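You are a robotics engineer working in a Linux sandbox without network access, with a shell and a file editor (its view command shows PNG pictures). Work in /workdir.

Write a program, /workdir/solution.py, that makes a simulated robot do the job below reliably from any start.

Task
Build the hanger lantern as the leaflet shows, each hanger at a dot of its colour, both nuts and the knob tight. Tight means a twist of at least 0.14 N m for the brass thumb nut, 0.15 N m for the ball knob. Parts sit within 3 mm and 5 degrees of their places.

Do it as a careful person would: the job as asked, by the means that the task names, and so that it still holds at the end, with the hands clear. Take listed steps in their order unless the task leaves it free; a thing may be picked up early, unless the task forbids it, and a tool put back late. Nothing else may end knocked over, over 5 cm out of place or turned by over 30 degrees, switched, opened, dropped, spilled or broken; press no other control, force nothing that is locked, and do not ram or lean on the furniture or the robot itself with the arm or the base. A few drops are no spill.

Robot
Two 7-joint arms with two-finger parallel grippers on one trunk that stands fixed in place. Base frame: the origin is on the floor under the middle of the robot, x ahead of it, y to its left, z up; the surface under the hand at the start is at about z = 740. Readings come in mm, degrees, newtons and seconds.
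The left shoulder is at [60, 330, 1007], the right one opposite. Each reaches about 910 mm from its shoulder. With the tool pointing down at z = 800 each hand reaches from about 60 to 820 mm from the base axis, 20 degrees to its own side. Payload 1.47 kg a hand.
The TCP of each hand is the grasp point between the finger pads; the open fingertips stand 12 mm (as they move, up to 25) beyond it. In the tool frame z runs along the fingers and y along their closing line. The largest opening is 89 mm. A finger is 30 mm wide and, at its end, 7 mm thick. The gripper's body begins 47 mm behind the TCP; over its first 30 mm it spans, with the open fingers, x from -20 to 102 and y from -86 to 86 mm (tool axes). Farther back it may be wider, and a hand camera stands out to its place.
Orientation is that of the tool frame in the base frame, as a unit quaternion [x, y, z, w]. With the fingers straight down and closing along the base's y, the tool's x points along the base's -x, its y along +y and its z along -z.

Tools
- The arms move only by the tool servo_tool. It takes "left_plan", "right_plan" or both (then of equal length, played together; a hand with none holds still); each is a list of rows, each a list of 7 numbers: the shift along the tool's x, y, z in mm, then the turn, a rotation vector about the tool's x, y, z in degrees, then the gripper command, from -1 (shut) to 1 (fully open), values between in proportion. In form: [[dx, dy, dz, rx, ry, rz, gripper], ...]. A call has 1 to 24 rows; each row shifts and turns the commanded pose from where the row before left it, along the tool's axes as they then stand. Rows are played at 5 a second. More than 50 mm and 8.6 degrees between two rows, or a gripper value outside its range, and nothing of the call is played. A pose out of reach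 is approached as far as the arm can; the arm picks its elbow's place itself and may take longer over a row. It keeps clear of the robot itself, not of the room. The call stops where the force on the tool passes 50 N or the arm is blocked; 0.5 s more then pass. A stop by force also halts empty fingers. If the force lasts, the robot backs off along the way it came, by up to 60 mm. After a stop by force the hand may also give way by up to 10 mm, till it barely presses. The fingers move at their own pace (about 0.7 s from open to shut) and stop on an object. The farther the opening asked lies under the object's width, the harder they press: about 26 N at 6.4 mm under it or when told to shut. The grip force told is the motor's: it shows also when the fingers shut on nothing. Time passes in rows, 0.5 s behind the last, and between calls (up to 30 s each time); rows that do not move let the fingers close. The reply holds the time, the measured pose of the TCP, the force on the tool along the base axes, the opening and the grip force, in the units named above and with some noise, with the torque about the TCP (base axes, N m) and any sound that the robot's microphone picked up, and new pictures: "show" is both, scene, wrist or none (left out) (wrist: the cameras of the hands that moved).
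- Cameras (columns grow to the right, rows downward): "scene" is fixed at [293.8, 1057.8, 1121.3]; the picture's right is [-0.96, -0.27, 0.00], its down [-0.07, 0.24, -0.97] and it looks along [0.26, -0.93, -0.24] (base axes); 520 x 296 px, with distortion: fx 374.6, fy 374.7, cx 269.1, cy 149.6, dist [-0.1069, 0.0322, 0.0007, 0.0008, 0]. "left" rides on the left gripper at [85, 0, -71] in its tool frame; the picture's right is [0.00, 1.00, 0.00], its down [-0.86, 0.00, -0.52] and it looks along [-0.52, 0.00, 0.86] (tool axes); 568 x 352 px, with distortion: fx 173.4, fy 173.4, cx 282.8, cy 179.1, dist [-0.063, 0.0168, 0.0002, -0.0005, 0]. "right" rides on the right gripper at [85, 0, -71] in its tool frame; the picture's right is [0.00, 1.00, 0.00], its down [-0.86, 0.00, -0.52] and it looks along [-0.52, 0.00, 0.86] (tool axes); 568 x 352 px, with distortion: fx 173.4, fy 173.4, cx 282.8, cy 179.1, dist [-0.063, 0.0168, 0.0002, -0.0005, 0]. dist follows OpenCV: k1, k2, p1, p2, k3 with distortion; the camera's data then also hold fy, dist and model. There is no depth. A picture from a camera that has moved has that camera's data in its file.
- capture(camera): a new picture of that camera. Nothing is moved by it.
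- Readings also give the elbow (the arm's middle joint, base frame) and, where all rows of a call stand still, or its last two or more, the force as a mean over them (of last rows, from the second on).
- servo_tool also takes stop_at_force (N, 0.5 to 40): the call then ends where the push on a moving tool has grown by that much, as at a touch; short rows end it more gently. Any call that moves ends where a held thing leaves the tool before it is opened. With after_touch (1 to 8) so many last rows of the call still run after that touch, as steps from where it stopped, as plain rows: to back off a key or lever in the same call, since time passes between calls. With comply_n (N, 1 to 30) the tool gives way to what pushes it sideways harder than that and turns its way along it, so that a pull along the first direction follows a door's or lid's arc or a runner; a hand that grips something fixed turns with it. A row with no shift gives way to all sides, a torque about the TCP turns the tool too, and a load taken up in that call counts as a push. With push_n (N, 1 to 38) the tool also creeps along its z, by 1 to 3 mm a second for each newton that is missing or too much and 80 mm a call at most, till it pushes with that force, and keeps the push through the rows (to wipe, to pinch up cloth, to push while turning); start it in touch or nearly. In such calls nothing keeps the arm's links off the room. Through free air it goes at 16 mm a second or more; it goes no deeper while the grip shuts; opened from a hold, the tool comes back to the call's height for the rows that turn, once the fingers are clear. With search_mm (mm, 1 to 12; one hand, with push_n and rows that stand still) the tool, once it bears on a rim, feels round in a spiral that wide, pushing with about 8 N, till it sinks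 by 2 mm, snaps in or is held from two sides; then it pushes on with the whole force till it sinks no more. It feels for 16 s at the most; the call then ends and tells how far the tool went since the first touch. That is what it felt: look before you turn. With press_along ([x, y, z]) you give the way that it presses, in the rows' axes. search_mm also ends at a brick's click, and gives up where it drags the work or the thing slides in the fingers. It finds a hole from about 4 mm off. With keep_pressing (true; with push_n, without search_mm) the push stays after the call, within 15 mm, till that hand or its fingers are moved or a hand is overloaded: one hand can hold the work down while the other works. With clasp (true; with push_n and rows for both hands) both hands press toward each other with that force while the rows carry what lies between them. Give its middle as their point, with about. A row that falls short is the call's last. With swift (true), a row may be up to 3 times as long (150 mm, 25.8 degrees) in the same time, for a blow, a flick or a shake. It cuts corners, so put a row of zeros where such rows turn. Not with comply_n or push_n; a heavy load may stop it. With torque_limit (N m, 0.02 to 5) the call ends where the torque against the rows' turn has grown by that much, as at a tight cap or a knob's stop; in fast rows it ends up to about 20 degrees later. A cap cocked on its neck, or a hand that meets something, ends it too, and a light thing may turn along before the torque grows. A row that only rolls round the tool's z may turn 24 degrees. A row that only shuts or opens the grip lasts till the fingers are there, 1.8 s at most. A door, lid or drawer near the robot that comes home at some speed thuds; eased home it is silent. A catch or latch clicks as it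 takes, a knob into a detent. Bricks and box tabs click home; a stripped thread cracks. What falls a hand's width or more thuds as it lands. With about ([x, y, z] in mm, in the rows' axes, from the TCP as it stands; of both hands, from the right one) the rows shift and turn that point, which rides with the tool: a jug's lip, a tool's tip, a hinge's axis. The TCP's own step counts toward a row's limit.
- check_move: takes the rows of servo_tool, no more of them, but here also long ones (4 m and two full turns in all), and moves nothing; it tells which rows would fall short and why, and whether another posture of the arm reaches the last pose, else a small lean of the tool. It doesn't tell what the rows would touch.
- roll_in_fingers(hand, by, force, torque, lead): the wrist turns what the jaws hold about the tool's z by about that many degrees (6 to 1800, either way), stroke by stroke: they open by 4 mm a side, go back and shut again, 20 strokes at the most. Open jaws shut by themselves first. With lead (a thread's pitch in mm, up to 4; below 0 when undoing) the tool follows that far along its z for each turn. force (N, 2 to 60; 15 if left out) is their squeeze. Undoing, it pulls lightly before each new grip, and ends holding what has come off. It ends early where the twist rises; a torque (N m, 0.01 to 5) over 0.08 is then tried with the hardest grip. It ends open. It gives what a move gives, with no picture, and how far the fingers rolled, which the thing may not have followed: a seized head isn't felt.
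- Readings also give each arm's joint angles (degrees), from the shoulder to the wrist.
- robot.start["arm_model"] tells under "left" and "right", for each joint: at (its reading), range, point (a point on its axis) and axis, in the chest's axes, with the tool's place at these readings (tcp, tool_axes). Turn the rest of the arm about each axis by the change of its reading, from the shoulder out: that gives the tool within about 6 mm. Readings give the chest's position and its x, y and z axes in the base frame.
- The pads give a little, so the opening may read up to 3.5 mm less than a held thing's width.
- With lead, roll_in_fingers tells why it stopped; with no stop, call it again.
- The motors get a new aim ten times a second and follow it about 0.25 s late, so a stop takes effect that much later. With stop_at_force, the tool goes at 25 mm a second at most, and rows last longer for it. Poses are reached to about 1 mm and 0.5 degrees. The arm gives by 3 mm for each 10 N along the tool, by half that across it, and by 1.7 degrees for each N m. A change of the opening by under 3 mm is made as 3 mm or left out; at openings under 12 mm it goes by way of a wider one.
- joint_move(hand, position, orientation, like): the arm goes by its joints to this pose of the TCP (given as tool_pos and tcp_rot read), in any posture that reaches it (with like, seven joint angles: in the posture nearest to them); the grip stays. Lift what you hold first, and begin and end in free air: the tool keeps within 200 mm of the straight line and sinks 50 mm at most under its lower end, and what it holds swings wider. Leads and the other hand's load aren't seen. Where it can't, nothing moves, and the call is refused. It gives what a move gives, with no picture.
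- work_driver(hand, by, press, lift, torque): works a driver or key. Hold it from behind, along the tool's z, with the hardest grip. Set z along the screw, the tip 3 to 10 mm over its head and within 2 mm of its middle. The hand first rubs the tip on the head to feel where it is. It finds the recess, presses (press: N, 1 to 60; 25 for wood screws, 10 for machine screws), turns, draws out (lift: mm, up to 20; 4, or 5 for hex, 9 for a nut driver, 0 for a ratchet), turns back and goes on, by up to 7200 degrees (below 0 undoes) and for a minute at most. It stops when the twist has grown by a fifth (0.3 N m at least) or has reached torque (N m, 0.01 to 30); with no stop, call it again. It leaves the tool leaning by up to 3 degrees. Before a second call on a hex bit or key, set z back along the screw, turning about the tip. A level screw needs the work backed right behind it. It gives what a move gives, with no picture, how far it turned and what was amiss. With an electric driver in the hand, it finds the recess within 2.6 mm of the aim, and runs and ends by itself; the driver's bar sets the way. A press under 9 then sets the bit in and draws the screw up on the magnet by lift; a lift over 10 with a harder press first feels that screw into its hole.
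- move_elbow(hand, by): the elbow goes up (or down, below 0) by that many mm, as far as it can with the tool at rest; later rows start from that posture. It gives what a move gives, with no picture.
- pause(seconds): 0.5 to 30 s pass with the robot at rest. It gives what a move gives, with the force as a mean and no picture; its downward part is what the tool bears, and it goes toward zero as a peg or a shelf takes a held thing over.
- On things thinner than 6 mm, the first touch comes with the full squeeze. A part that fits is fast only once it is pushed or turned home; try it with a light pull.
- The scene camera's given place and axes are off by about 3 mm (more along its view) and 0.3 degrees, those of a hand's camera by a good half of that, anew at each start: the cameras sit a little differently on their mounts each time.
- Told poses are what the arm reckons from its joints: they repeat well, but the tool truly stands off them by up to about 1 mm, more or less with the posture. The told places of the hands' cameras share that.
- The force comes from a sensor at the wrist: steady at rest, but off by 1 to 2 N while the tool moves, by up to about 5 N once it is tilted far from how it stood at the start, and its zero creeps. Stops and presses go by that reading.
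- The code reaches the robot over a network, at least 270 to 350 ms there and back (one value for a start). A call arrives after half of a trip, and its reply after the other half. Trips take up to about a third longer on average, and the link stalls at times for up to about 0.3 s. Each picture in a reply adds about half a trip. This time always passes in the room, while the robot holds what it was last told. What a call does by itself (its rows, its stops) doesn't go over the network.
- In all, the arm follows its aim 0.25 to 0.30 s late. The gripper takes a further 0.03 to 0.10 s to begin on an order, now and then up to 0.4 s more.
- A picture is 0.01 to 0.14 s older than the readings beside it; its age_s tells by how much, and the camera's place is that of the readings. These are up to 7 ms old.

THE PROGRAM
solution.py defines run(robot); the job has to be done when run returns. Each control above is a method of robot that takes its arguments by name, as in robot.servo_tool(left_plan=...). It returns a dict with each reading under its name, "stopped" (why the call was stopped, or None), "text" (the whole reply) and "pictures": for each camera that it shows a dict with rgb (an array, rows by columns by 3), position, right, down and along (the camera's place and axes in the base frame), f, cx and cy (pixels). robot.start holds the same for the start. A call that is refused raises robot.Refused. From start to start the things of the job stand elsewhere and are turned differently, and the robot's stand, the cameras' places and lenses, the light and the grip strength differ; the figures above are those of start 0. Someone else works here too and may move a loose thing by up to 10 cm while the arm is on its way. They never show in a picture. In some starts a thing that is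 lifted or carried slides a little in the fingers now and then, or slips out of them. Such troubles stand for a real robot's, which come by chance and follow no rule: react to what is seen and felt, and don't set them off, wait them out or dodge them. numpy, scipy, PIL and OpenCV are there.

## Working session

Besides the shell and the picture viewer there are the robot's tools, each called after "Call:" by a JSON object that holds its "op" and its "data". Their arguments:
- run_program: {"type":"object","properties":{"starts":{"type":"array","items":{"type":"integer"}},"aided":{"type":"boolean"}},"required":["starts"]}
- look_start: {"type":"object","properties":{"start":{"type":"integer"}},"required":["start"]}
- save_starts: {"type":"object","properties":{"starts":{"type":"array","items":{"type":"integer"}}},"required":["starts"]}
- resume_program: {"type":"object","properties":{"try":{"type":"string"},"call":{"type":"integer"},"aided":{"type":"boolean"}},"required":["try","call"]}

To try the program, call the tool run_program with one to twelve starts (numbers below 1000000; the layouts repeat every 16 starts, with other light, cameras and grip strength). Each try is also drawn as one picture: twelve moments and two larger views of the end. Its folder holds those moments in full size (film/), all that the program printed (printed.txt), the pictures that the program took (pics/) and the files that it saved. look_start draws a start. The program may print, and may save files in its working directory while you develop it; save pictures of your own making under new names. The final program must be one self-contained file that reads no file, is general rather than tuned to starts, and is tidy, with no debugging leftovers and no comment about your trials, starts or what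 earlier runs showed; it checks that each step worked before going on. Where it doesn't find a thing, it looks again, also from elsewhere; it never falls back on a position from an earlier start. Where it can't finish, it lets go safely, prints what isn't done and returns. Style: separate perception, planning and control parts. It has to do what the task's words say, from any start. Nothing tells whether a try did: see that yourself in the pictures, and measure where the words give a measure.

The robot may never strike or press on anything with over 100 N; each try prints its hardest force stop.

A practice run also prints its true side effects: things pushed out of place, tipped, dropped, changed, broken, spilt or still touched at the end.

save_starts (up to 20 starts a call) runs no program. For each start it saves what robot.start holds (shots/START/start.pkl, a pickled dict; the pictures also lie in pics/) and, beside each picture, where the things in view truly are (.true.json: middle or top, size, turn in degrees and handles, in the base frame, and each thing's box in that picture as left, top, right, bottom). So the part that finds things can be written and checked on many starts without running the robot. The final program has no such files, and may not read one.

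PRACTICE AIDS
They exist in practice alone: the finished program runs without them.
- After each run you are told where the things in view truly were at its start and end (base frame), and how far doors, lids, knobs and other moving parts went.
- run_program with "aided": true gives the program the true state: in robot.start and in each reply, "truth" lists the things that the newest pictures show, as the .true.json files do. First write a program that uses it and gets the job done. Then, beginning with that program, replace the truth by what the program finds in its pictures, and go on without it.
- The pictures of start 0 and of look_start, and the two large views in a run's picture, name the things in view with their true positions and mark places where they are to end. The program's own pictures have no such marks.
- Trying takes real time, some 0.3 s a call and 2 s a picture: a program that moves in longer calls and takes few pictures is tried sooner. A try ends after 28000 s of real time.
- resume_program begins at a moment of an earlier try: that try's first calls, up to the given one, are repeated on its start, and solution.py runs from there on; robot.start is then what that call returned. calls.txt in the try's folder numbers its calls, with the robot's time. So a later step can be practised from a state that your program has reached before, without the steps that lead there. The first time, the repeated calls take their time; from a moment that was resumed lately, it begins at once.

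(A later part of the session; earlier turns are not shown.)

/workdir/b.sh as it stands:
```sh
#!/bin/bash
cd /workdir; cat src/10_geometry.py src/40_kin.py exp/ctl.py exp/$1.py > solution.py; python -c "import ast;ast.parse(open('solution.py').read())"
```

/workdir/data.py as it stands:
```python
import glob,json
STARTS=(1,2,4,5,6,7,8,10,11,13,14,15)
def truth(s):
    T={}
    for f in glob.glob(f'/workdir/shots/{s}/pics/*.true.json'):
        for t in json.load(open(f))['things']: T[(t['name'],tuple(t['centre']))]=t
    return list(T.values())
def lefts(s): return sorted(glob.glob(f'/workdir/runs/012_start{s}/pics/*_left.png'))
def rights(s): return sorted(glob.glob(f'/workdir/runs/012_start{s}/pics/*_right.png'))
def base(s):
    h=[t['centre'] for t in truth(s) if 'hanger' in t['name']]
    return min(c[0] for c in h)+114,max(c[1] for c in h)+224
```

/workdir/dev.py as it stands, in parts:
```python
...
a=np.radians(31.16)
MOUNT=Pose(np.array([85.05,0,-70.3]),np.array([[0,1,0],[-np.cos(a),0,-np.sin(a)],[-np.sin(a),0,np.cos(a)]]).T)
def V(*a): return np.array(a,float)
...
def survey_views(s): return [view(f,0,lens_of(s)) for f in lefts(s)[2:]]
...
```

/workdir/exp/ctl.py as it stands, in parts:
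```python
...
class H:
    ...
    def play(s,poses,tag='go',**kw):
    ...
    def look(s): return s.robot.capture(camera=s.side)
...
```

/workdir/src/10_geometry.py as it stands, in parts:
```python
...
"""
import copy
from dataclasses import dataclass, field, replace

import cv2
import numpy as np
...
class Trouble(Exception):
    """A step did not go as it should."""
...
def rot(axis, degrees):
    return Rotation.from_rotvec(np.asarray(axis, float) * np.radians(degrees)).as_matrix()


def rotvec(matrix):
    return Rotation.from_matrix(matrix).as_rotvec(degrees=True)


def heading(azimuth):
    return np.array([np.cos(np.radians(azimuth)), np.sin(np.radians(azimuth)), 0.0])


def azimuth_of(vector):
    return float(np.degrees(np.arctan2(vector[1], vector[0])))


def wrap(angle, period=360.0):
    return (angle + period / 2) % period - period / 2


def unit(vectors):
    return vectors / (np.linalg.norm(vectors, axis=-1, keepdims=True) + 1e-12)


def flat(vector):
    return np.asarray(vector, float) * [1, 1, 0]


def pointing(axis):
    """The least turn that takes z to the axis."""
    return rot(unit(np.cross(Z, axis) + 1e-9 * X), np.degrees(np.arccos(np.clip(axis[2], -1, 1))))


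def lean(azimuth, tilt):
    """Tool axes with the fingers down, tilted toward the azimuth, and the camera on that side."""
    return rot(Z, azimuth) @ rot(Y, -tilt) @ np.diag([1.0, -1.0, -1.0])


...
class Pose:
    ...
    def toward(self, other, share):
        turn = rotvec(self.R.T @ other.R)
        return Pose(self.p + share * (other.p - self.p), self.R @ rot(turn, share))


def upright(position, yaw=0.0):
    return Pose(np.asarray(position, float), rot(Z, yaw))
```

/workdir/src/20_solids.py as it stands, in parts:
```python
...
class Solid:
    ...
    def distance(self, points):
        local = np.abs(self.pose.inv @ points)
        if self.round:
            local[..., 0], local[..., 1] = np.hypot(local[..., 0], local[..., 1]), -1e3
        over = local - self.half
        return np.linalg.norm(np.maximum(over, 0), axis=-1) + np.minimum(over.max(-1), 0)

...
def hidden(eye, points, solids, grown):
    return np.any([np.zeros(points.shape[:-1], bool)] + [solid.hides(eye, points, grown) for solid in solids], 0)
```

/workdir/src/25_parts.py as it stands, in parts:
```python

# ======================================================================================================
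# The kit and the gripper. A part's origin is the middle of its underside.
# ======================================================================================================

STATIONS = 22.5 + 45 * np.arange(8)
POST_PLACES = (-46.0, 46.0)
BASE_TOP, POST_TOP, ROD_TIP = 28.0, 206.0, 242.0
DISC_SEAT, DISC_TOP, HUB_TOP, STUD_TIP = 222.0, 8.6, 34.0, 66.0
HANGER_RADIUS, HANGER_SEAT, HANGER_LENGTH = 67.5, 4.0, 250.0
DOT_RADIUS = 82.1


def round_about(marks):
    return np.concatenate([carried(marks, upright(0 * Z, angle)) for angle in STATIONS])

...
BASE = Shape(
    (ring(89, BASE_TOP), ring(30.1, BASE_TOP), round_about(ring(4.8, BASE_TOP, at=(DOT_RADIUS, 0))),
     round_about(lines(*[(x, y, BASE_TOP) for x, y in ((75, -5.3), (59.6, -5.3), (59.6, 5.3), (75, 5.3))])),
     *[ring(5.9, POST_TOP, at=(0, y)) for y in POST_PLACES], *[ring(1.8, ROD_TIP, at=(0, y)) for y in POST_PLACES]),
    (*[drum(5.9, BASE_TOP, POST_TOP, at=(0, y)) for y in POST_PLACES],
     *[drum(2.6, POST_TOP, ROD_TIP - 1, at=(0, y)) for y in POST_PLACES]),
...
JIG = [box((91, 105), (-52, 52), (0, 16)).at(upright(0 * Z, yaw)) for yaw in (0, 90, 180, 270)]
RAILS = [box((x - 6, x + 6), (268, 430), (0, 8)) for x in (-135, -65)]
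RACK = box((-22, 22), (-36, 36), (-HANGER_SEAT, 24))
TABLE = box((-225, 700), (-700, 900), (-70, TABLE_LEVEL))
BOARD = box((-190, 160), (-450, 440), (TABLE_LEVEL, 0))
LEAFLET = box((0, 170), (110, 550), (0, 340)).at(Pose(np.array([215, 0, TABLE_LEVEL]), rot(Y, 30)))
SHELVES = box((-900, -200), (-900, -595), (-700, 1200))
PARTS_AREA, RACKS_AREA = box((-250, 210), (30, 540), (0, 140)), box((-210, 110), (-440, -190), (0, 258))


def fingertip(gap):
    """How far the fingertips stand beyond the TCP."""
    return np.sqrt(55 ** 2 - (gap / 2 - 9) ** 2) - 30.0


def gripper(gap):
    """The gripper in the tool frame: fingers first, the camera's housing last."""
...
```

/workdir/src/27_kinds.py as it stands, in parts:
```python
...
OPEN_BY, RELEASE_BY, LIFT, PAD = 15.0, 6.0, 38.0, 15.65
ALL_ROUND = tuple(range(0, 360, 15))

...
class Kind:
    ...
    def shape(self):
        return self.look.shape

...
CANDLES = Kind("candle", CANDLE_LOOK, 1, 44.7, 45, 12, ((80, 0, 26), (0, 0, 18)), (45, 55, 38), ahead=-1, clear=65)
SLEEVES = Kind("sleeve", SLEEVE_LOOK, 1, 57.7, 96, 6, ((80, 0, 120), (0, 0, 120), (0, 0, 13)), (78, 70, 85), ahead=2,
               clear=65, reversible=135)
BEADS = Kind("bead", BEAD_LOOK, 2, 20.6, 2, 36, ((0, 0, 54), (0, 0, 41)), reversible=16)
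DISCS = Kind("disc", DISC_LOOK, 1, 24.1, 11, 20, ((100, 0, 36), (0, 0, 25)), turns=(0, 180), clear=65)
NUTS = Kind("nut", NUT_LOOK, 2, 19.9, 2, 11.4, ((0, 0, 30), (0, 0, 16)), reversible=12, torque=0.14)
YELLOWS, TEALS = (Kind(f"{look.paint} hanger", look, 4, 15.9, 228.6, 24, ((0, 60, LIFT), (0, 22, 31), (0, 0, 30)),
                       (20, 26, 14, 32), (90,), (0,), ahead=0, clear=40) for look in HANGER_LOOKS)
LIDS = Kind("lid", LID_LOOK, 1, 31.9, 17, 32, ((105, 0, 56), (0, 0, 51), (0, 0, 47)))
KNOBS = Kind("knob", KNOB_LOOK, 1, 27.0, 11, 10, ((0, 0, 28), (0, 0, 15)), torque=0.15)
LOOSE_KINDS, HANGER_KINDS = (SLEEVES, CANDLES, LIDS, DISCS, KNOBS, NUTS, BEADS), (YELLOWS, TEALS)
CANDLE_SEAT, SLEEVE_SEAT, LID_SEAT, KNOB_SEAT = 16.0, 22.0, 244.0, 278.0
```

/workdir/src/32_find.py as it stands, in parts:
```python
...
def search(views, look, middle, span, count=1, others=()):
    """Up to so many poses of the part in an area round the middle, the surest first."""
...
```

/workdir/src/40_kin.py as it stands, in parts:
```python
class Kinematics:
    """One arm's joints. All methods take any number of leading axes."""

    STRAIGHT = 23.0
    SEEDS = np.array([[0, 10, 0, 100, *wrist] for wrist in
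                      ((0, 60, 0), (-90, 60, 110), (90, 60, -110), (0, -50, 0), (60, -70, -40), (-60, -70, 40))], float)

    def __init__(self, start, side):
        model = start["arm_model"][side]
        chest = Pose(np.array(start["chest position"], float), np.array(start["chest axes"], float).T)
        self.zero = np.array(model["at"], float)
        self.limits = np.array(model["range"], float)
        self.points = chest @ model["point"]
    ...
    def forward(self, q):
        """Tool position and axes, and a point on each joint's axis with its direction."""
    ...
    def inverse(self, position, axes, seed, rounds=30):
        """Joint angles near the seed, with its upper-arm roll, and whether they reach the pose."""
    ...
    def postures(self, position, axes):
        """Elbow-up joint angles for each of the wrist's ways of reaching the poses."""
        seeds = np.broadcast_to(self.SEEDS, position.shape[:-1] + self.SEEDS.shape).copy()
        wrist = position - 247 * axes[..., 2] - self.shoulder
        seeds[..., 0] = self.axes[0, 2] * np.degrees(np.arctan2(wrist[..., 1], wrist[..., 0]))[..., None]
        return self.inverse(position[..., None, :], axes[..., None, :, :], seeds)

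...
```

```bash
cd /workdir && python - <<'E'
p='src/40_kin.py';s=open(p).read()
if 'Planning' not in s:
    s='''

# ======================================================================================================
# Planning
# ======================================================================================================

'''+s.lstrip('\n')
    s=s.rstrip('\n')+'''

    def links(self, q):
        """The middles of balls that cover the arm from the shoulder to the flange."""
        _, _, points, axes = self.forward(q)
        shoulder, top, elbow, wrist, flange = (points[..., joint, :] for joint in (1, 2, 3, 4, 6))
        corner = wrist + axes[..., 4, :] * ((elbow - wrist) * axes[..., 4, :]).sum(-1, keepdims=True)
        forearm = [corner + share * (wrist - corner) for share in np.linspace(0, 1, 7)]
        return np.stack([(shoulder + top) / 2, top, elbow, elbow - 65 * axes[..., 3, :], *forearm,
                         flange + 55 * -axes[..., 6, :]], -2)
'''
    s=s.replace("flange + 55 * -axes[..., 6, :]","flange - 55 * axes[..., 6, :]")
    s=s.replace("    STRAIGHT = 23.0\n","    STRAIGHT, GIRTH = 23.0, 60.0\n")
    open(p,'w').write(s)
E
cat > src/42_bench.py <<'E'


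@dataclass(eq=False)
class Piece:
    """One part. Once it is fitted it has a seat, which is a pose in the lantern's frame."""

    kind: Kind
    pose: Pose
    seat: Pose = None

    @property
    def solids(self):
        return [solid.at(self.pose) for solid in self.kind.shape.solids]

    @property
    def heart(self):
        return self.pose @ self.kind.look.spots.mean(0)

    def frames(self):
        """Its pose and the like ones; a part on its side gets its x downward, with either end first if it may."""
        if self.pose.tilt < 45:
            return [self.pose]
        axis = self.pose.R[:, 2]
        level = unit(np.cross(Z, axis) + 1e-9 * X)
        pose = Pose(self.pose.p, np.array([np.cross(level, axis), level, axis]).T)
        return [pose, pose @ Pose(self.kind.reversible * Z, rot(X, 180))][:2 if self.kind.reversible else 1]


class Bench:
    """What is known of where things are."""

    def __init__(self, site):
        self.site = self.lantern = site
        self.play = upright(0 * Z)
        self.pieces, self.racks = [], []
        self.unseen = [box((-450, 350), (-600, 600), (0, 258))]

    def loose(self, *kinds):
        return [piece for piece in self.pieces if not piece.seat and piece.kind in kinds]

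    def fitted(self, *kinds):
        return [piece for piece in self.pieces if piece.seat and piece.kind in kinds]

    def place_of(self, kind, seat):
        """Where a seat is. What rides on the disc or leans in its slots shares the disc's play."""
        low, high, slot = self.lantern @ seat, self.lantern @ self.play @ seat, DISC_SEAT * Z
        if kind in HANGER_KINDS:
            return low.turned(rot(np.cross(Z, high @ slot - low @ slot) / DISC_SEAT, np.degrees(1)), low.p)
        return high if kind in (DISCS, LIDS, KNOBS) else low

    def set_lantern(self, lantern, play):
        self.lantern, self.play = lantern, play
        for piece in self.pieces:
            if piece.seat:
                piece.pose = self.place_of(piece.kind, piece.seat)

    def built(self, but=()):
        fitted = [solid for piece in self.pieces if piece.seat and piece not in but for solid in piece.solids]
        return fitted + [solid.at(self.lantern) for solid in BASE.solids if BASE not in but]

    def around(self, but=()):
        loose = [solid for piece in self.pieces if not piece.seat and piece not in but for solid in piece.solids]
        return loose + self.racks + [solid.at(self.site) for solid in JIG + RAILS]

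    def things(self, but=()):
        return self.built(but) + self.around(but)

    def room(self):
        return [solid.at(self.site) for solid in (TABLE, BOARD, LEAFLET, SHELVES, *self.unseen)]
E
cat > src/50_plan.py <<'E'


def steps_between(start, goal, shift, turn):
    angle = np.linalg.norm(rotvec(start.R.T @ goal.R))
    return int(max(1, np.ceil(np.linalg.norm(goal.p - start.p) / shift), np.ceil(angle / turn)))


def backed(tool, distance):
    return tool - distance * tool.R[:, 2]


def stop_before(place, hold, stop):
    """The tool's pose with the held part so far behind, to the right of and over its place."""
    tool = place @ hold.inv
    right = unit(flat(tool.R[:, 1]))
    return tool + np.array([-np.cross(Z, right), right, place.R[:, 2]]).T @ stop


def swept(tool, angle, about):
    """The tool's poses as it turns about an upright axis."""
    return [tool.turned(rot(Z, share * angle), about) for share in (1 / 3, 2 / 3, 1)]


def carries(hanger, hold, gate):
    """Ways for a hanger just lifted from its rack: sideways into an aisle, turned along it, and on to the gate."""
    place = (gate @ hold).p
    for shift in (70, -70, 0, 120, -120):
        slid = hanger @ upright(shift * X)
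        turning = swept(slid, -90 * np.sign((hanger.inv @ place)[1]), slid @ (37.5 * X))
        out = turning[-1] @ upright((turning[-1].inv @ place)[0] * X)
        yield [pose @ hold.inv for pose in (hanger, slid, *turning, out)]


@dataclass(frozen=True, eq=False)
class Plan:
    """A way of the tool from pose to pose, what it is for, and the joint angles at its first pose."""

    way: list
    aim: object = None
    cost: float = 0.0
    q: np.ndarray = None


class Planner:
    """Chooses ways and postures for one arm that keep clear of what is on the bench."""

    JOINT_ROOM, WORK_GAP, TRANSIT_GAP, EASY = 3.0, 1.2, 15.0, 14.0

    def __init__(self, arm, bench):
        self.arm, self.bench = arm, bench
        inward = -10 * np.sign(arm.shoulder[1])
        self.rest = Pose(arm.shoulder + 330 * heading(inward) + 125 * Z, lean(inward, 10))
        self.home = arm.postures(self.rest.p, self.rest.R)[0][0]

    def gaps(self, q, bodies, solids):
        """For each posture and solid, how near the arm or one of the bodies that ride on the tool comes."""
        places, axes = self.arm.forward(q)[:2]
        links = self.arm.links(q)
        middles = places[:, None] + np.array([body.pose.p for body in bodies]) @ axes.swapaxes(1, 2)
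        sizes = np.array([np.linalg.norm(body.half) for body in bodies])
        skins = [body.skin(np.clip(body.half.max() / 4.2, 5, 12)) for body in bodies]
        gaps = np.empty((len(q), len(solids)))
        for gap, solid in zip(gaps.T, solids):
            gap[:] = np.minimum(solid.distance(links).min(1) - self.arm.GIRTH, 2 * self.TRANSIT_GAP)
            for skin, near in zip(skins, (solid.distance(middles) - sizes < self.TRANSIT_GAP).T):
                if near.any():
                    points = places[near, None] + skin @ axes[near].swapaxes(1, 2)
                    gap[near] = np.minimum(gap[near], solid.distance(points).min(1))
        return gaps

    def follow(self, ways):
        """Joint angles along those of the ways that are in reach, in each posture, and whose way each is."""
        poses = [[way[0] for way in ways]]
        for leg in range(1, len(ways[0])):
            count = max(steps_between(way[leg - 1], way[leg], 14, 8) for way in ways)
            poses += [[way[leg - 1].toward(way[leg], (i + 1) / count) for way in ways] for i in range(count)]
        places, axes = (np.array([[getattr(pose, part) for pose in row] for row in poses]) for part in "pR")
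        q, reached = self.arm.postures(places[0], axes[0])
        track, whose = q[reached][None], np.nonzero(reached)[0]
        for place, facing in zip(places[1:], axes[1:]):
            if len(whose):
                q, reached = self.arm.inverse(place[whose], facing[whose], track[-1], rounds=6)
                track, whose = np.concatenate([track, q[None]])[:, reached], whose[reached]
        return track, whose

    def rank(self, plans, near, opening, but=(), load=(), margin=WORK_GAP):
        """Those of the plans that the arm can follow clear of things, the easiest first."""
        track, whose = self.follow([plan.way for plan in plans])
        room = self.arm.room(track).min(0, initial=25)
        strain = 0.3 * (25 - room) + 0.015 * np.abs(track[0] - near).sum(-1) + 0.03 * np.abs(track[..., 4]).max(0)
        best = list({whose[i]: i for i in np.argsort(-strain) if room[i] > self.JOINT_ROOM}.values())
        if not best:
            return []
        q = track[:, best].reshape(-1, 7)
        gaps = self.gaps(q, gripper(opening), self.bench.things(but) + self.bench.room())
        if load:
            gaps = np.hstack([gaps, self.gaps(q, load, self.bench.around(but))])
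        gaps = gaps.reshape(len(track), len(best), -1).min(0)
        costs = strain[best] + (np.maximum(9 - gaps, 0) ** 2).sum(-1) / 10
        return sorted([replace(plans[whose[i]], cost=plans[whose[i]].cost + cost, q=track[0, i])
                       for i, cost, gap in zip(best, costs, gaps.min(-1)) if gap >= margin], key=lambda plan: plan.cost)

    def route(self, start, goal, opening, load):
        """The postures to pass through by joint moves from the start to the goal."""
        bodies, solids = gripper(opening) + load, self.bench.things() + self.bench.room()
        ends = np.array([start, goal])
        end_places, end_gaps = self.arm.forward(ends)[0], self.gaps(ends, bodies, solids).min(-1)

        @cache
        def free(a, b):
            q = np.linspace(a, b, int(np.abs(np.subtract(b, a)).max() / 1.2) + 2)
            places = self.arm.forward(q)[0]
            away = np.linalg.norm(places[:, None] - end_places, axis=-1)
            needed = np.minimum(self.TRANSIT_GAP, (end_gaps - 1.5 + 0.3 * away).min(-1))
            bow = np.linalg.norm(places - np.linspace(places[0], places[-1], len(q)), axis=-1).max()
            return (bow < 150 and places[:, 2].min() > places[[0, -1], 2].min() - 35
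                    and (self.gaps(q, bodies, solids).min(-1) >= needed).all())

        paths = [[tuple(start), *first, *middle, *last, tuple(goal)] for first in self.withdrawn(start)
                 for middle in ([], [tuple(self.home)]) for last in self.withdrawn(goal)]
        for path in sorted(paths, key=lambda path: (np.abs(np.diff(path, axis=0))[:, :6].max(1) + 25).sum()):
            if all(free(a, b) for a, b in zip(path, path[1:])):
                return [np.array(q) for q in path[1:]]
        raise Trouble("there is no free way for the arm")

    def withdrawn(self, q):
        """Ways out of a posture: none, or by one that is higher or nearer to the shoulder."""
        tool = self.arm.pose(q)
        inward = unit(flat(self.arm.shoulder - tool.p))
        places = np.array([tool.p + up * Z + back * inward for up, back in (
            (40, 0), (10, 70), (60, 70), (110, 0), (130, 70), (60, 170), (200, 30), (220, 160), (320, 90))])
        found, reached = self.arm.inverse(places, tool.R[None], np.tile(q, (len(places), 1)))
        return [[]] + [[tuple(q)] for q in found[reached & (self.arm.room(found) > self.JOINT_ROOM)]]

    def looks(self, point, rays, distance, near, opening, but=()):
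        """Poses from which the camera sees the point along one of the rays, above the picture's middle."""
        plans = []
        for ray in rays:
            eye = point - distance * ray
            if not hidden(eye, point[None], self.bench.things(but), 3)[0]:
                plans += [Plan([Pose(eye, pointing(ray) @ rot(Z, roll) @ rot(X, -12)) @ MOUNT.inv], ray)
                          for roll in range(0, 360, 20)]
        return self.rank(plans, near, opening, margin=self.TRANSIT_GAP) if plans else []

    def picking(self, piece, seat, near):
        """A way to take the piece with a grip in which it can also be set in its seat. Its aim is that grip."""
        kind, found = piece.kind, []
        for order, tilt in enumerate(kind.leans):
            plans = []
            for frame in piece.frames():
                for side in kind.sides:
                    tool = frame @ kind.grip(side, tilt)
                    plans.append(Plan([backed(tool, kind.clear), tool, tool + LIFT * Z], (frame, kind.grip(side, tilt))))
            picks = self.rank(plans, near, kind.width + OPEN_BY, but=[piece])
            for pick in picks[:1 if kind.turns is ALL_ROUND else 6]:
                frame, grip = pick.aim
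                for place in self.placing(piece, frame + LIFT * Z, grip.inv, seat, pick.q)[:1]:
                    found.append(replace(pick, cost=pick.cost + place.cost + 1.5 * order))
            if any(plan.cost < self.EASY + 3 * order for plan in found):
                break
        if not found:
            raise Trouble(f"the {kind.name} can't be taken where it lies")
        return min(found, key=lambda plan: plan.cost)

    def placing(self, piece, lifted, hold, seat, near):
        """Ways to bring the held piece to its seat and leave it. Their aim is the seat, turned as it is to be met."""
        kind, plans = piece.kind, []
        for turn in kind.turns:
            turned = seat @ upright(0 * Z, turn)
            place = self.bench.place_of(kind, turned)
            way = [stop_before(place, hold, stop) for stop in kind.stops]
            if kind.torque:
                landed = stop_before(place, hold, (0, 0, kind.entry - THREAD_LEAD_IN))
                way += [landed, *swept(landed, -FIRST_TURN, place.p)]
            else:
                way.append(place @ hold.inv)
            way.append(backed(way[-1], kind.clear))
            plans += [Plan(carry + way, turned)
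                      for carry in (carries(lifted, hold, way[0]) if kind in HANGER_KINDS else [[]])]
        load = [solid.at(hold) for solid in kind.shape.solids]
        opening = kind.width + (0 if kind in HANGER_KINDS else RELEASE_BY)
        return self.rank(plans, near, opening, but=[piece], load=load)

    def screwing(self, piece, tilt, angle, near):
        """Ways for clockwise strokes on a nut or knob, with the fingers where they are once it is home."""
        kind, plans = piece.kind, []
        for side in ALL_ROUND:
            tool = upright(piece.pose.p) @ kind.grip(side, tilt)
            plans.append(Plan([backed(tool, kind.clear - 10), tool, *swept(tool, -angle, piece.pose.p)], (side, tilt, angle)))
        return self.rank(plans, near, kind.width + RELEASE_BY, but=[piece])

    def turning(self, angle, tilt, near):
        """Ways to turn the lantern with open fingers that push on both nuts."""
        lantern, sense, plans = self.bench.lantern, np.sign(angle), []
        for side in (0, 180):
            axes = lean(lantern.yaw + side - sense * (SPANNER_TRAIL + SPANNER_SLACK), tilt)
            tip = lantern @ ((DISC_SEAT + DISC_TOP + 3 + PAD * abs(axes[2, 0])) * Z)
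            tool = Pose(tip - fingertip(SPANNER_GAP) * axes[:, 2], axes)
            turning = swept(tool, angle + sense * SPANNER_SLACK, tip)
            eased = turning[-1].turned(rot(Z, -sense * 6), tip)
            plans.append(Plan([backed(tool, 40), tool, *turning, eased, backed(eased, 40)]))
        return self.rank(plans, near, SPANNER_GAP, but=self.bench.fitted(NUTS))

    def steadying(self, near):
        """Ways to take one of the lantern's hangers by the neck, low and on this arm's side. Their aim is that hanger."""
        found = []
        for hanger in self.bench.fitted(*HANGER_KINDS):
            if (hanger.pose.p - self.bench.lantern.p)[1] * np.sign(self.arm.shoulder[1]) > 15:
                tools = [hanger.pose @ Pose(NECK - fingertip(NECK_WIDTH) * lean(180, tilt)[:, 2], lean(180, tilt))
                         for tilt in (55, 70)]
                plans = [Plan([backed(tool, 55), tool], hanger) for tool in tools]
                found += self.rank(plans, near, NECK_WIDTH + OPEN_BY, but=[hanger])
        return sorted(found, key=lambda plan: plan.cost)
E
python - <<'E'
p='/workdir/src/10_geometry.py';s=open(p).read()
s=s.replace("from dataclasses import dataclass, field, replace\n","from dataclasses import dataclass, field, replace\nfrom functools import cache\n");open(p,'w').write(s)
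p='/workdir/src/25_parts.py';s=open(p).read()
s=s.replace("DOT_RADIUS = 82.1\n","""DOT_RADIUS = 82.1
CANDLE_SEAT, SLEEVE_SEAT, LID_SEAT, KNOB_SEAT = 16.0, 22.0, 244.0, 278.0
NECK, NECK_WIDTH = np.array([60.0, 0, 124]), 9.6
PITCH, THREAD_LEAD_IN = 1.0, 3.0
""")
s=s.replace('''def fingertip(gap):''','''MOUNT = Pose(np.array([85.05, 0, -70.3]), rot(Y, -31.16) @ rot(Z, 90))


def fingertip(gap):''')
s=s.replace("RACKS_AREA = box((-250, 210), (30, 540), (0, 140)), box((-210, 110), (-440, -190), (0, 258))\n\n\nMOUNT","RACKS_AREA = box((-250, 210), (30, 540), (0, 140)), box((-210, 110), (-440, -190), (0, 258))\n\n# A hand's camera in the tool frame.\nMOUNT")
open(p,'w').write(s)
p='/workdir/src/27_kinds.py';s=open(p).read()
s=s.replace("CANDLE_SEAT, SLEEVE_SEAT, LID_SEAT, KNOB_SEAT = 16.0, 22.0, 244.0, 278.0\n","")
s=s.replace("ALL_ROUND = tuple","FIRST_TURN = 72.0\nSPANNER_GAP, SPANNER_TRAIL, SPANNER_SLACK = 74.0, 33.0, 12.0\nALL_ROUND = tuple")
open(p,'w').write(s)
p='/workdir/dev.py';s=open(p).read()
s=s.replace("MOUNT=Pose(","MOUNT0=Pose(");open(p,'w').write(s)
E
cat > t10.py <<'E'
from dev import *
assert np.allclose(MOUNT.R,MOUNT0.R)
def world(s):
    S=upright(V(*base(s),749));b=Bench(S);b.unseen=[]
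    K={'candle':CANDLES,'sleeve':SLEEVES,'bead':BEADS,'disc':DISCS,'lid':LIDS,'nut':NUTS,'yellow':YELLOWS,'teal':TEALS}
    vs=survey_views(s) if s in STARTS else None
    if vs:
        for k in LOOSE_KINDS: b.pieces+=[Piece(k,p) for _,p in search(vs,k.look,S.p+[-10,250,0],(250,320),k.count,b.things())]
    for t in truth(s):
        k=next((v for n,v in K.items() if n in t['name']),None)
        if k in HANGER_KINDS:
            p=upright(V(t['centre'][0]-39.5,t['centre'][1],753));b.pieces.append(Piece(k,p));b.racks.append(RACK.at(p))
        elif k and not vs: b.pieces.append(Piece(k,upright(V(*t['centre'][:2],t['foot_top_z'][0]),t['yaw']+90)))
    if not vs: b.pieces.append(Piece(KNOBS,upright(S.p+[17,172,0])))
    return b
def seat(kind,i):
    if kind in (BEADS,NUTS): return upright(V(0,POST_PLACES[i],POST_TOP if kind is BEADS else DISC_SEAT+DISC_TOP))
    return upright({CANDLES:16,SLEEVES:22,DISCS:222,LIDS:244,KNOBS:278}[kind]*Z)
def desc(t): return f'az{azimuth_of(np.cross(Z,t.R[:,1])):.0f} l{np.degrees(np.arctan2(t.R[2,0],-t.R[2,2])):.0f}'
def main(s):
    st=pickle.load(open(f'shots/{s}/start.pkl','rb'));b=world(s)
    P={h:Planner(Kinematics(st,h),b) for h in ('left','right')};Q={h:P[h].home for h in P};L,R=P['left'],P['right']
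    print('=====',s,base(s))
    def to(h,q,op,load=[]):
        try: n=len(P[h].route(Q[h],q,op,load))
        except Trouble: n='NOROUTE'
        Q[h]=q;return n
    def end(h,way,i=-1): Q[h]=P[h].arm.inverse(way[i].p,way[i].R,min(P[h].arm.postures(way[i].p,way[i].R)[0],key=lambda q:np.abs(q-Q[h])[:6].sum()))[0]
    def do(h,pc,se):
        t=time.time();k=pc.kind;line=f'{k.name:7.7}'
        if k not in HANGER_KINDS:
            rays=[np.cos(np.radians(55))*heading(a)-np.sin(np.radians(55))*Z for a in range(0,360,45)]
            for j in range(2):
                o=P[h].looks(pc.heart,rays,170 if k in (BEADS,NUTS,KNOBS) else 230,Q[h],40,[pc])
                if not o: line+=' NOLOOK';break
                line+=f' look{azimuth_of(o[0].aim):.0f}:{to(h,o[0].q,40)}';rays=[r for r in rays if abs(unit(flat(r))@unit(flat(o[0].aim)))<.75]
        try: pk=P[h].picking(pc,se,Q[h])
        except Trouble as e: print(line,'FAIL',e);pc.seat=se;b.set_lantern(b.lantern,b.play);return
        fr,g=pk.aim;line+=f' pick {desc(pk.way[1])} c{pk.cost:.0f} r{to(h,pk.q,k.width+15)}';end(h,pk.way)
        b.pieces.remove(pc);pl=P[h].placing(pc,fr+LIFT*Z,g.inv,se,Q[h])[0]
        line+=f' place {desc(pl.way[-2])} c{pl.cost:.0f} q{pl.q.round().astype(int).tolist()} r{to(h,pl.q,k.width,[x.at(g.inv) for x in k.shape.solids])}';end(h,pl.way)
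        pc.seat=se;b.pieces.append(pc);b.set_lantern(b.lantern,b.play)
        if k.torque:
            for tilt,ang,hh in [(t,a,x) for t in (0,4,8,12,18) for a in (120,96,72) for x in P]:
                o=P[hh].screwing(pc,tilt,ang,Q[hh])
                if o: line+=f' screw {hh} {o[0].aim} c{o[0].cost:.0f}';break
            else: line+=' NOSCREW'
            if k is KNOBS:
                oh='right' if hh=='left' else 'left';o=P[oh].steadying(P[oh].home);Q[oh]=P[oh].home
                line+=f' steady {desc(o[0].way[1])} c{o[0].cost:.0f} r{to(oh,o[0].q,25)}' if o else ' NOSTEADY'
        print(line,f'{time.time()-t:.1f}s',flush=True)
    for k in (CANDLES,SLEEVES,BEADS,DISCS,NUTS):
        for i in range(k.count): do('left',b.loose(k)[0],seat(k,i))
    print('home',to('left',L.home,40))
    for k,yaws in ((YELLOWS,(45,135,225,315)),(TEALS,(270,180,90,0))):
        for y in yaws:
            a=wrap(y-b.lantern.yaw)
            for tilt,h in [(t,x) for t in (0,4,8,12) for x in ('right','left')]:
                o=P[h].turning(a,tilt,Q[h])
                if o: print(f' turn {a:.0f} {h} l{tilt} c{o[0].cost:.0f} r{to(h,o[0].q,74)}',end=' ');end(h,o[0].way);break
            else: print(' NOTURN',end=' ')
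            if h=='left': to(h,L.home,74)
            b.set_lantern(upright(b.lantern.p,y),b.play);stn=-112.5-y
            do('right',min(b.loose(k),key=lambda p:np.linalg.norm(p.pose.p-b.lantern.p)),upright(HANGER_RADIUS*heading(stn)+4*Z,stn))
    print('home',to('right',R.home,40))
    for k in (LIDS,KNOBS): do('left',b.loose(k)[0],seat(k,0))
if __name__=='__main__':
    for s in eval(sys.argv[1]): main(s)
E
python t10.py "(0,)"
```

```text
===== 0 (567.0, 4.0)
candle  look135:1 look180:1 pick az67 l55 c20 r1 place az0 l55 c13 q[49, 10, 0, 135, -100, 39, 137] r1 1.9s
sleeve  look-45:2 look-90:1 pick az-90 l78 c15 r1 place az-120 l78 c8 q[0, 54, 0, 56, 67, 112, -118] r1 1.9s
bead    look180:2 look135:1 pick az-128 l0 c9 r1 place az-135 l0 c3 q[36, 34, 0, 59, 0, 87, -99] r2 1.6s
bead    look135:2 look180:1 pick az-126 l0 c10 r1 place az-135 l0 c3 q[29, 21, 0, 79, 0, 81, -106] r2 1.5s
disc    look135:2 look180:1 pick az-33 l0 c6 r1 place az-105 l0 c3 q[23, 21, 0, 77, 0, 82, -82] r2 1.4s
nut     look135:2 look180:1 pick az-103 l0 c10 r1 place az-147 l0 c3 q[36, 34, 0, 58, 0, 88, -39] r3 screw left (330, 0, 120) c7 2.8s
nut     look180:3 look-135:1 pick az-136 l0 c9 r2 place az-147 l0 c3 q[29, 21, 0, 79, 0, 81, -46] r2 screw left (330, 0, 120) c7 2.2s
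home 1
 NOTURN yellow  pick az90 l20 c9 r1 place az-22 l20 c5 q[3, 3, 0, 102, 21, 75, -93] r1 0.7s
 NOTURN yellow  FAIL the yellow hanger can't be taken where it lies
 NOTURN yellow  pick az90 l20 c10 r2 place az-23 l20 c5 q[-10, 5, 0, 100, 20, 80, -104] r1 0.8s
 NOTURN yellow  FAIL the yellow hanger can't be taken where it lies
 NOTURN teal ha pick az90 l20 c10 r2 place az-23 l20 c5 q[-4, 3, 0, 102, 20, 77, -99] r1 0.8s
 NOTURN teal ha pick az90 l26 c16 r2 place az-23 l26 c9 q[-9, -23, 0, 129, 26, 80, -105] r1 1.1s
 NOTURN teal ha pick az90 l20 c11 r2 place az-23 l20 c5 q[-16, 7, 0, 96, 19, 83, -110] r1 0.8s
 NOTURN teal ha pick az90 l26 c16 r2 place az-23 l26 c9 q[-26, -16, 0, 121, 23, 87, -120] r1 1.1s
home 1
lid     look135:1 look180:1 pick az-15 l0 c3 r1 place az-45 l0 c2 q[30, 5, 0, 91, 0, 84, -15] r2 1.8s
knob    look180:2 look-135:1 pick az-15 l10 c14 r2 place az-102 l10 c2 q[33, 17, 0, 77, -1, 76, 3] rNOROUTE screw left (300, 0, 120) c1 steady az112 l55 c7 r1 3.0s
```

```bash
cd /workdir && python - <<'E'
p='src/50_plan.py';s=open(p).read()
a=s.index("    def follow(self, ways):");b=s.index("    def looks(self")
s=s[:a]+'''    def follow(self, ways):
        """Joint angles along the ways, in each posture that reaches; whose way each is; and each sample's leg."""
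        poses, legs = [[way[0] for way in ways]], [0]
        for leg in range(1, len(ways[0])):
            count = max(steps_between(way[leg - 1], way[leg], 14, 8) for way in ways)
            poses += [[way[leg - 1].toward(way[leg], (i + 1) / count) for way in ways] for i in range(count)]
            legs += [leg] * count
        places, axes = (np.array([[getattr(pose, part) for pose in row] for row in poses]) for part in "pR")
        q, reached = self.arm.postures(places[0], axes[0])
        track, whose = q[reached][None], np.nonzero(reached)[0]
        for place, facing in zip(places[1:], axes[1:]):
            if len(whose):
                q, reached = self.arm.inverse(place[whose], facing[whose], track[-1], rounds=6)
                track, whose = np.concatenate([track, q[None]])[:, reached], whose[reached]
        return track, whose, np.array(legs)

    def rank(self, plans, near, opening, but=(), load=(), laden=0, margin=WORK_GAP):
        """Those of the plans that the arm can follow clear of things, the easiest first.

        The load has to be clear as well, up to the pose that is numbered by laden.
        """
        track, whose, legs = self.follow([plan.way for plan in plans])
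        room = self.arm.room(track).min(0, initial=25)
        strain = 0.3 * (25 - room) + 0.015 * np.abs(track[0] - near).sum(-1) + 0.03 * np.abs(track[..., 4]).max(0)
        best = list({whose[i]: i for i in np.argsort(-strain) if room[i] > self.JOINT_ROOM}.values())
        if not best:
            return []
        solids = self.bench.things(but) + self.bench.room()
        gaps = np.hstack([self.gaps(part[:, best].reshape(-1, 7), bodies, solids).reshape(len(part), len(best), -1).min(0)
                          for part, bodies in ((track, gripper(opening)), (track[legs <= laden], load)) if bodies])
        costs = strain[best] + (np.maximum(9 - gaps, 0) ** 2).sum(-1) / 10
        return sorted([replace(plans[whose[i]], cost=plans[whose[i]].cost + cost, q=track[0, i])
                       for i, cost, gap in zip(best, costs, gaps.min(-1)) if gap >= margin], key=lambda plan: plan.cost)

    def route(self, start, goal, opening, load):
        """The postures to pass through by joint moves from the start to the goal."""
        bodies, solids = gripper(opening) + load, self.bench.things() + self.bench.room()
        nodes = np.array([start, goal, self.home, *self.withdrawn(start), *self.withdrawn(goal)])
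        ends, end_gaps = self.arm.forward(nodes[:2])[0], self.gaps(nodes[:2], bodies, solids).min(-1)
        effort = (np.abs(nodes[:, None] - nodes)[..., :6].max(-1) + 25) * (1 - np.eye(len(nodes)))

        def free(a, b):
            q = np.linspace(a, b, int(np.abs(b - a).max() / 1.2) + 2)
            places = self.arm.forward(q)[0]
            away = np.linalg.norm(places[:, None] - ends, axis=-1)
            needed = np.minimum(self.TRANSIT_GAP, (end_gaps - 1.5 + 0.3 * away).min(-1))
            bow = np.linalg.norm(places - np.linspace(places[0], places[-1], len(q)), axis=-1).max()
            return (bow < 150 and places[:, 2].min() > places[[0, -1], 2].min() - 35
                    and all((self.gaps(q[part], bodies, solids).min(-1) >= needed[part]).all()
                            for part in (np.s_[::7], np.s_[:])))

        queue, done = [(0.0, 0.0, [0])], set()
        while queue:
            _, spent, path = heapq.heappop(queue)
            if path[-1] not in done and (len(path) == 1 or free(*nodes[path[-2:]])):
                if path[-1] == 1:
                    return nodes[path[1:]]
                done.add(path[-1])
                for node, total in enumerate(spent + effort[path[-1]]):
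                    heapq.heappush(queue, (total + effort[node, 1], total, path + [node]))
        raise Trouble("there is no free way for the arm")

    def withdrawn(self, q):
        """Postures like this one that are higher, nearer to the shoulder or farther from the lantern."""
        tool = self.arm.pose(q)
        inward, outward = unit(flat(self.arm.shoulder - tool.p)), unit(flat(tool.p - self.bench.lantern.p))
        places = np.array([tool.p + up * Z + back * inward + out * outward for up, back, out in (
            (40, 0, 0), (110, 0, 0), (10, 70, 0), (60, 70, 0), (130, 70, 0), (60, 170, 0), (200, 30, 0), (220, 160, 0),
            (320, 90, 0), (10, 0, 60), (120, 0, 80), (260, 40, 90))])
        found, reached = self.arm.inverse(places, tool.R[None], np.tile(q, (len(places), 1)))
        return found[reached & (self.arm.room(found) > self.JOINT_ROOM)]

'''+s[b:]
s=s.replace('''            plans += [Plan(carry + way, turned)
                      for carry in (carries(lifted, hold, way[0]) if kind in HANGER_KINDS else [[]])]
''','''            lead_ins = list(carries(lifted, hold, way[0])) if kind in HANGER_KINDS else [[]]
            plans += [Plan(lead_in + way, turned) for lead_in in lead_ins]
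''')
s=s.replace("but=[piece], load=load)","but=[piece], load=load, laden=len(lead_ins[0]) + 1)")
s=s.replace("but=self.bench.fitted(NUTS))","but=[BASE, *self.bench.fitted(NUTS)])")
open(p,'w').write(s)
p='/workdir/src/10_geometry.py';s=open(p).read()
s=s.replace("from functools import cache\n","").replace("import copy\n","import copy\nimport heapq\n");open(p,'w').write(s)
p='/workdir/t10.py';s=open(p).read()
s=s.replace("<.75]","<.5]");open(p,'w').write(s)
E
cat > t11.py <<'E'
from t10 import *
s=0;st=pickle.load(open(f'shots/{s}/start.pkl','rb'));b=world(s);P=Planner(Kinematics(st,'right'),b)
pc=min(b.loose(YELLOWS),key=lambda p:p.pose.p[0]-p.pose.p[1]);print(pc.pose.p)
g=YELLOWS.grip(90,20);tool=pc.pose@g
track,whose,legs=P.follow([[backed(tool,40),tool,tool+38*Z]]);print(track[0],P.arm.room(track).min(0))
sol=b.things([pc])+b.room();G=P.gaps(track[:,0],gripper(31),sol).min(0)
for i in np.argsort(G)[:5]: print(G[i],sol[i].pose.p-b.site.p,sol[i].half)
se=upright(HANGER_RADIUS*heading(-112.5)+4*Z,-112.5);place=b.place_of(YELLOWS,se)
way=[stop_before(place,g.inv,st) for st in YELLOWS.stops]
for c in carries(pc.pose+38*Z,g.inv,way[0]):
    track,whose,legs=P.follow([c+way[:2]]);print(P.arm.room(track).min(0))
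    for bod in (gripper(16),[x.at(g.inv) for x in HANGER.solids]):
        G=P.gaps(track[:,0],bod,sol)
        for i in np.argsort(G.min(0))[:2]: print('  ',G[:,i].min(),legs[G[:,i].argmin()],sol[i].pose.p-b.site.p,sol[i].half)
E
python t11.py
```

```text
[ 413.5 -220.   753. ]
[[   1.64  -24.37    0.    129.41   20.69   75.32  -93.68]
 [  -0.54    5.11    0.    100.41 -159.32  -75.63   84.1 ]
 [   1.64  -24.37    0.    129.41   20.69   75.32  -93.68]
 [  -0.54    5.11    0.    100.41 -159.32  -75.63   84.1 ]
 [  -0.54    5.11    0.    100.41 -159.32  -75.63   84.1 ]
 [  -0.54    5.11    0.    100.41 -159.32  -75.63   84.1 ]] [46.11 15.68 46.11 15.68 15.68 15.68]
30.0 [  0. -46. 117.] [ 5.9  5.9 89. ]
30.0 [  0.  46. 117.] [ 5.9  5.9 89. ]
30.0 [  0.  -46.  223.5] [ 2.6  2.6 17.5]
30.0 [  0.   46.  223.5] [ 2.6  2.6 17.5]
30.0 [ 0.  0. 14.] [89. 89. 14.]
[51.57 -3.58 51.57 -3.58 -3.58 -3.58]
   30.0 0 [  0. -46. 117.] [ 5.9  5.9 89. ]
   30.0 0 [  0.  46. 117.] [ 5.9  5.9 89. ]
   -1.7978813400824847 2 [ -18. -224.  129.] [ 3.3  3.3 93. ]
   7.999697751869121 7 [ 0.  0. 14.] [89. 89. 14.]
[32.45 -3.46 32.45 -3.46 -3.46 -3.46]
   30.0 0 [  0. -46. 117.] [ 5.9  5.9 89. ]
   30.0 0 [  0.  46. 117.] [ 5.9  5.9 89. ]
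   7.999697751869121 7 [ 0.  0. 14.] [89. 89. 14.]
   12.25563320821204 4 [-158. -279.  129.] [ 3.3  3.3 93. ]
[41.09 -4.1  41.09 -4.1  -4.1  -4.1 ]
   30.0 0 [  0. -46. 117.] [ 5.9  5.9 89. ]
   30.0 0 [  0.  46. 117.] [ 5.9  5.9 89. ]
   4.070444818685769 4 [-122.1 -279.   179.5] [ 5.    4.8  53.22]
   7.99969775186878 7 [ 0.  0. 14.] [89. 89. 14.]
[51.57 -4.47 51.57 -4.47 -4.47 -4.47]
   30.0 0 [  0. -46. 117.] [ 5.9  5.9 89. ]
   30.0 0 [  0.  46. 117.] [ 5.9  5.9 89. ]
   -4.799958107847902 1 [  17.9 -224.   179.5] [ 5.    4.8  53.22]
   -4.555050154700143 2 [ -13.5 -224.   237.5] [ 7.7  4.8 15.5]
[27.68 -4.66 27.68 -4.66 -4.66 -4.66]
   29.23652953544564 4 [-550.  -747.5  250. ] [350.  152.5 950. ]
   30.0 0 [  0. -46. 117.] [ 5.9  5.9 89. ]
   7.999697751869348 7 [ 0.  0. 14.] [89. 89. 14.]
   14.999697571438105 0 [-153.5 -224.    14. ] [22. 36. 14.]
```

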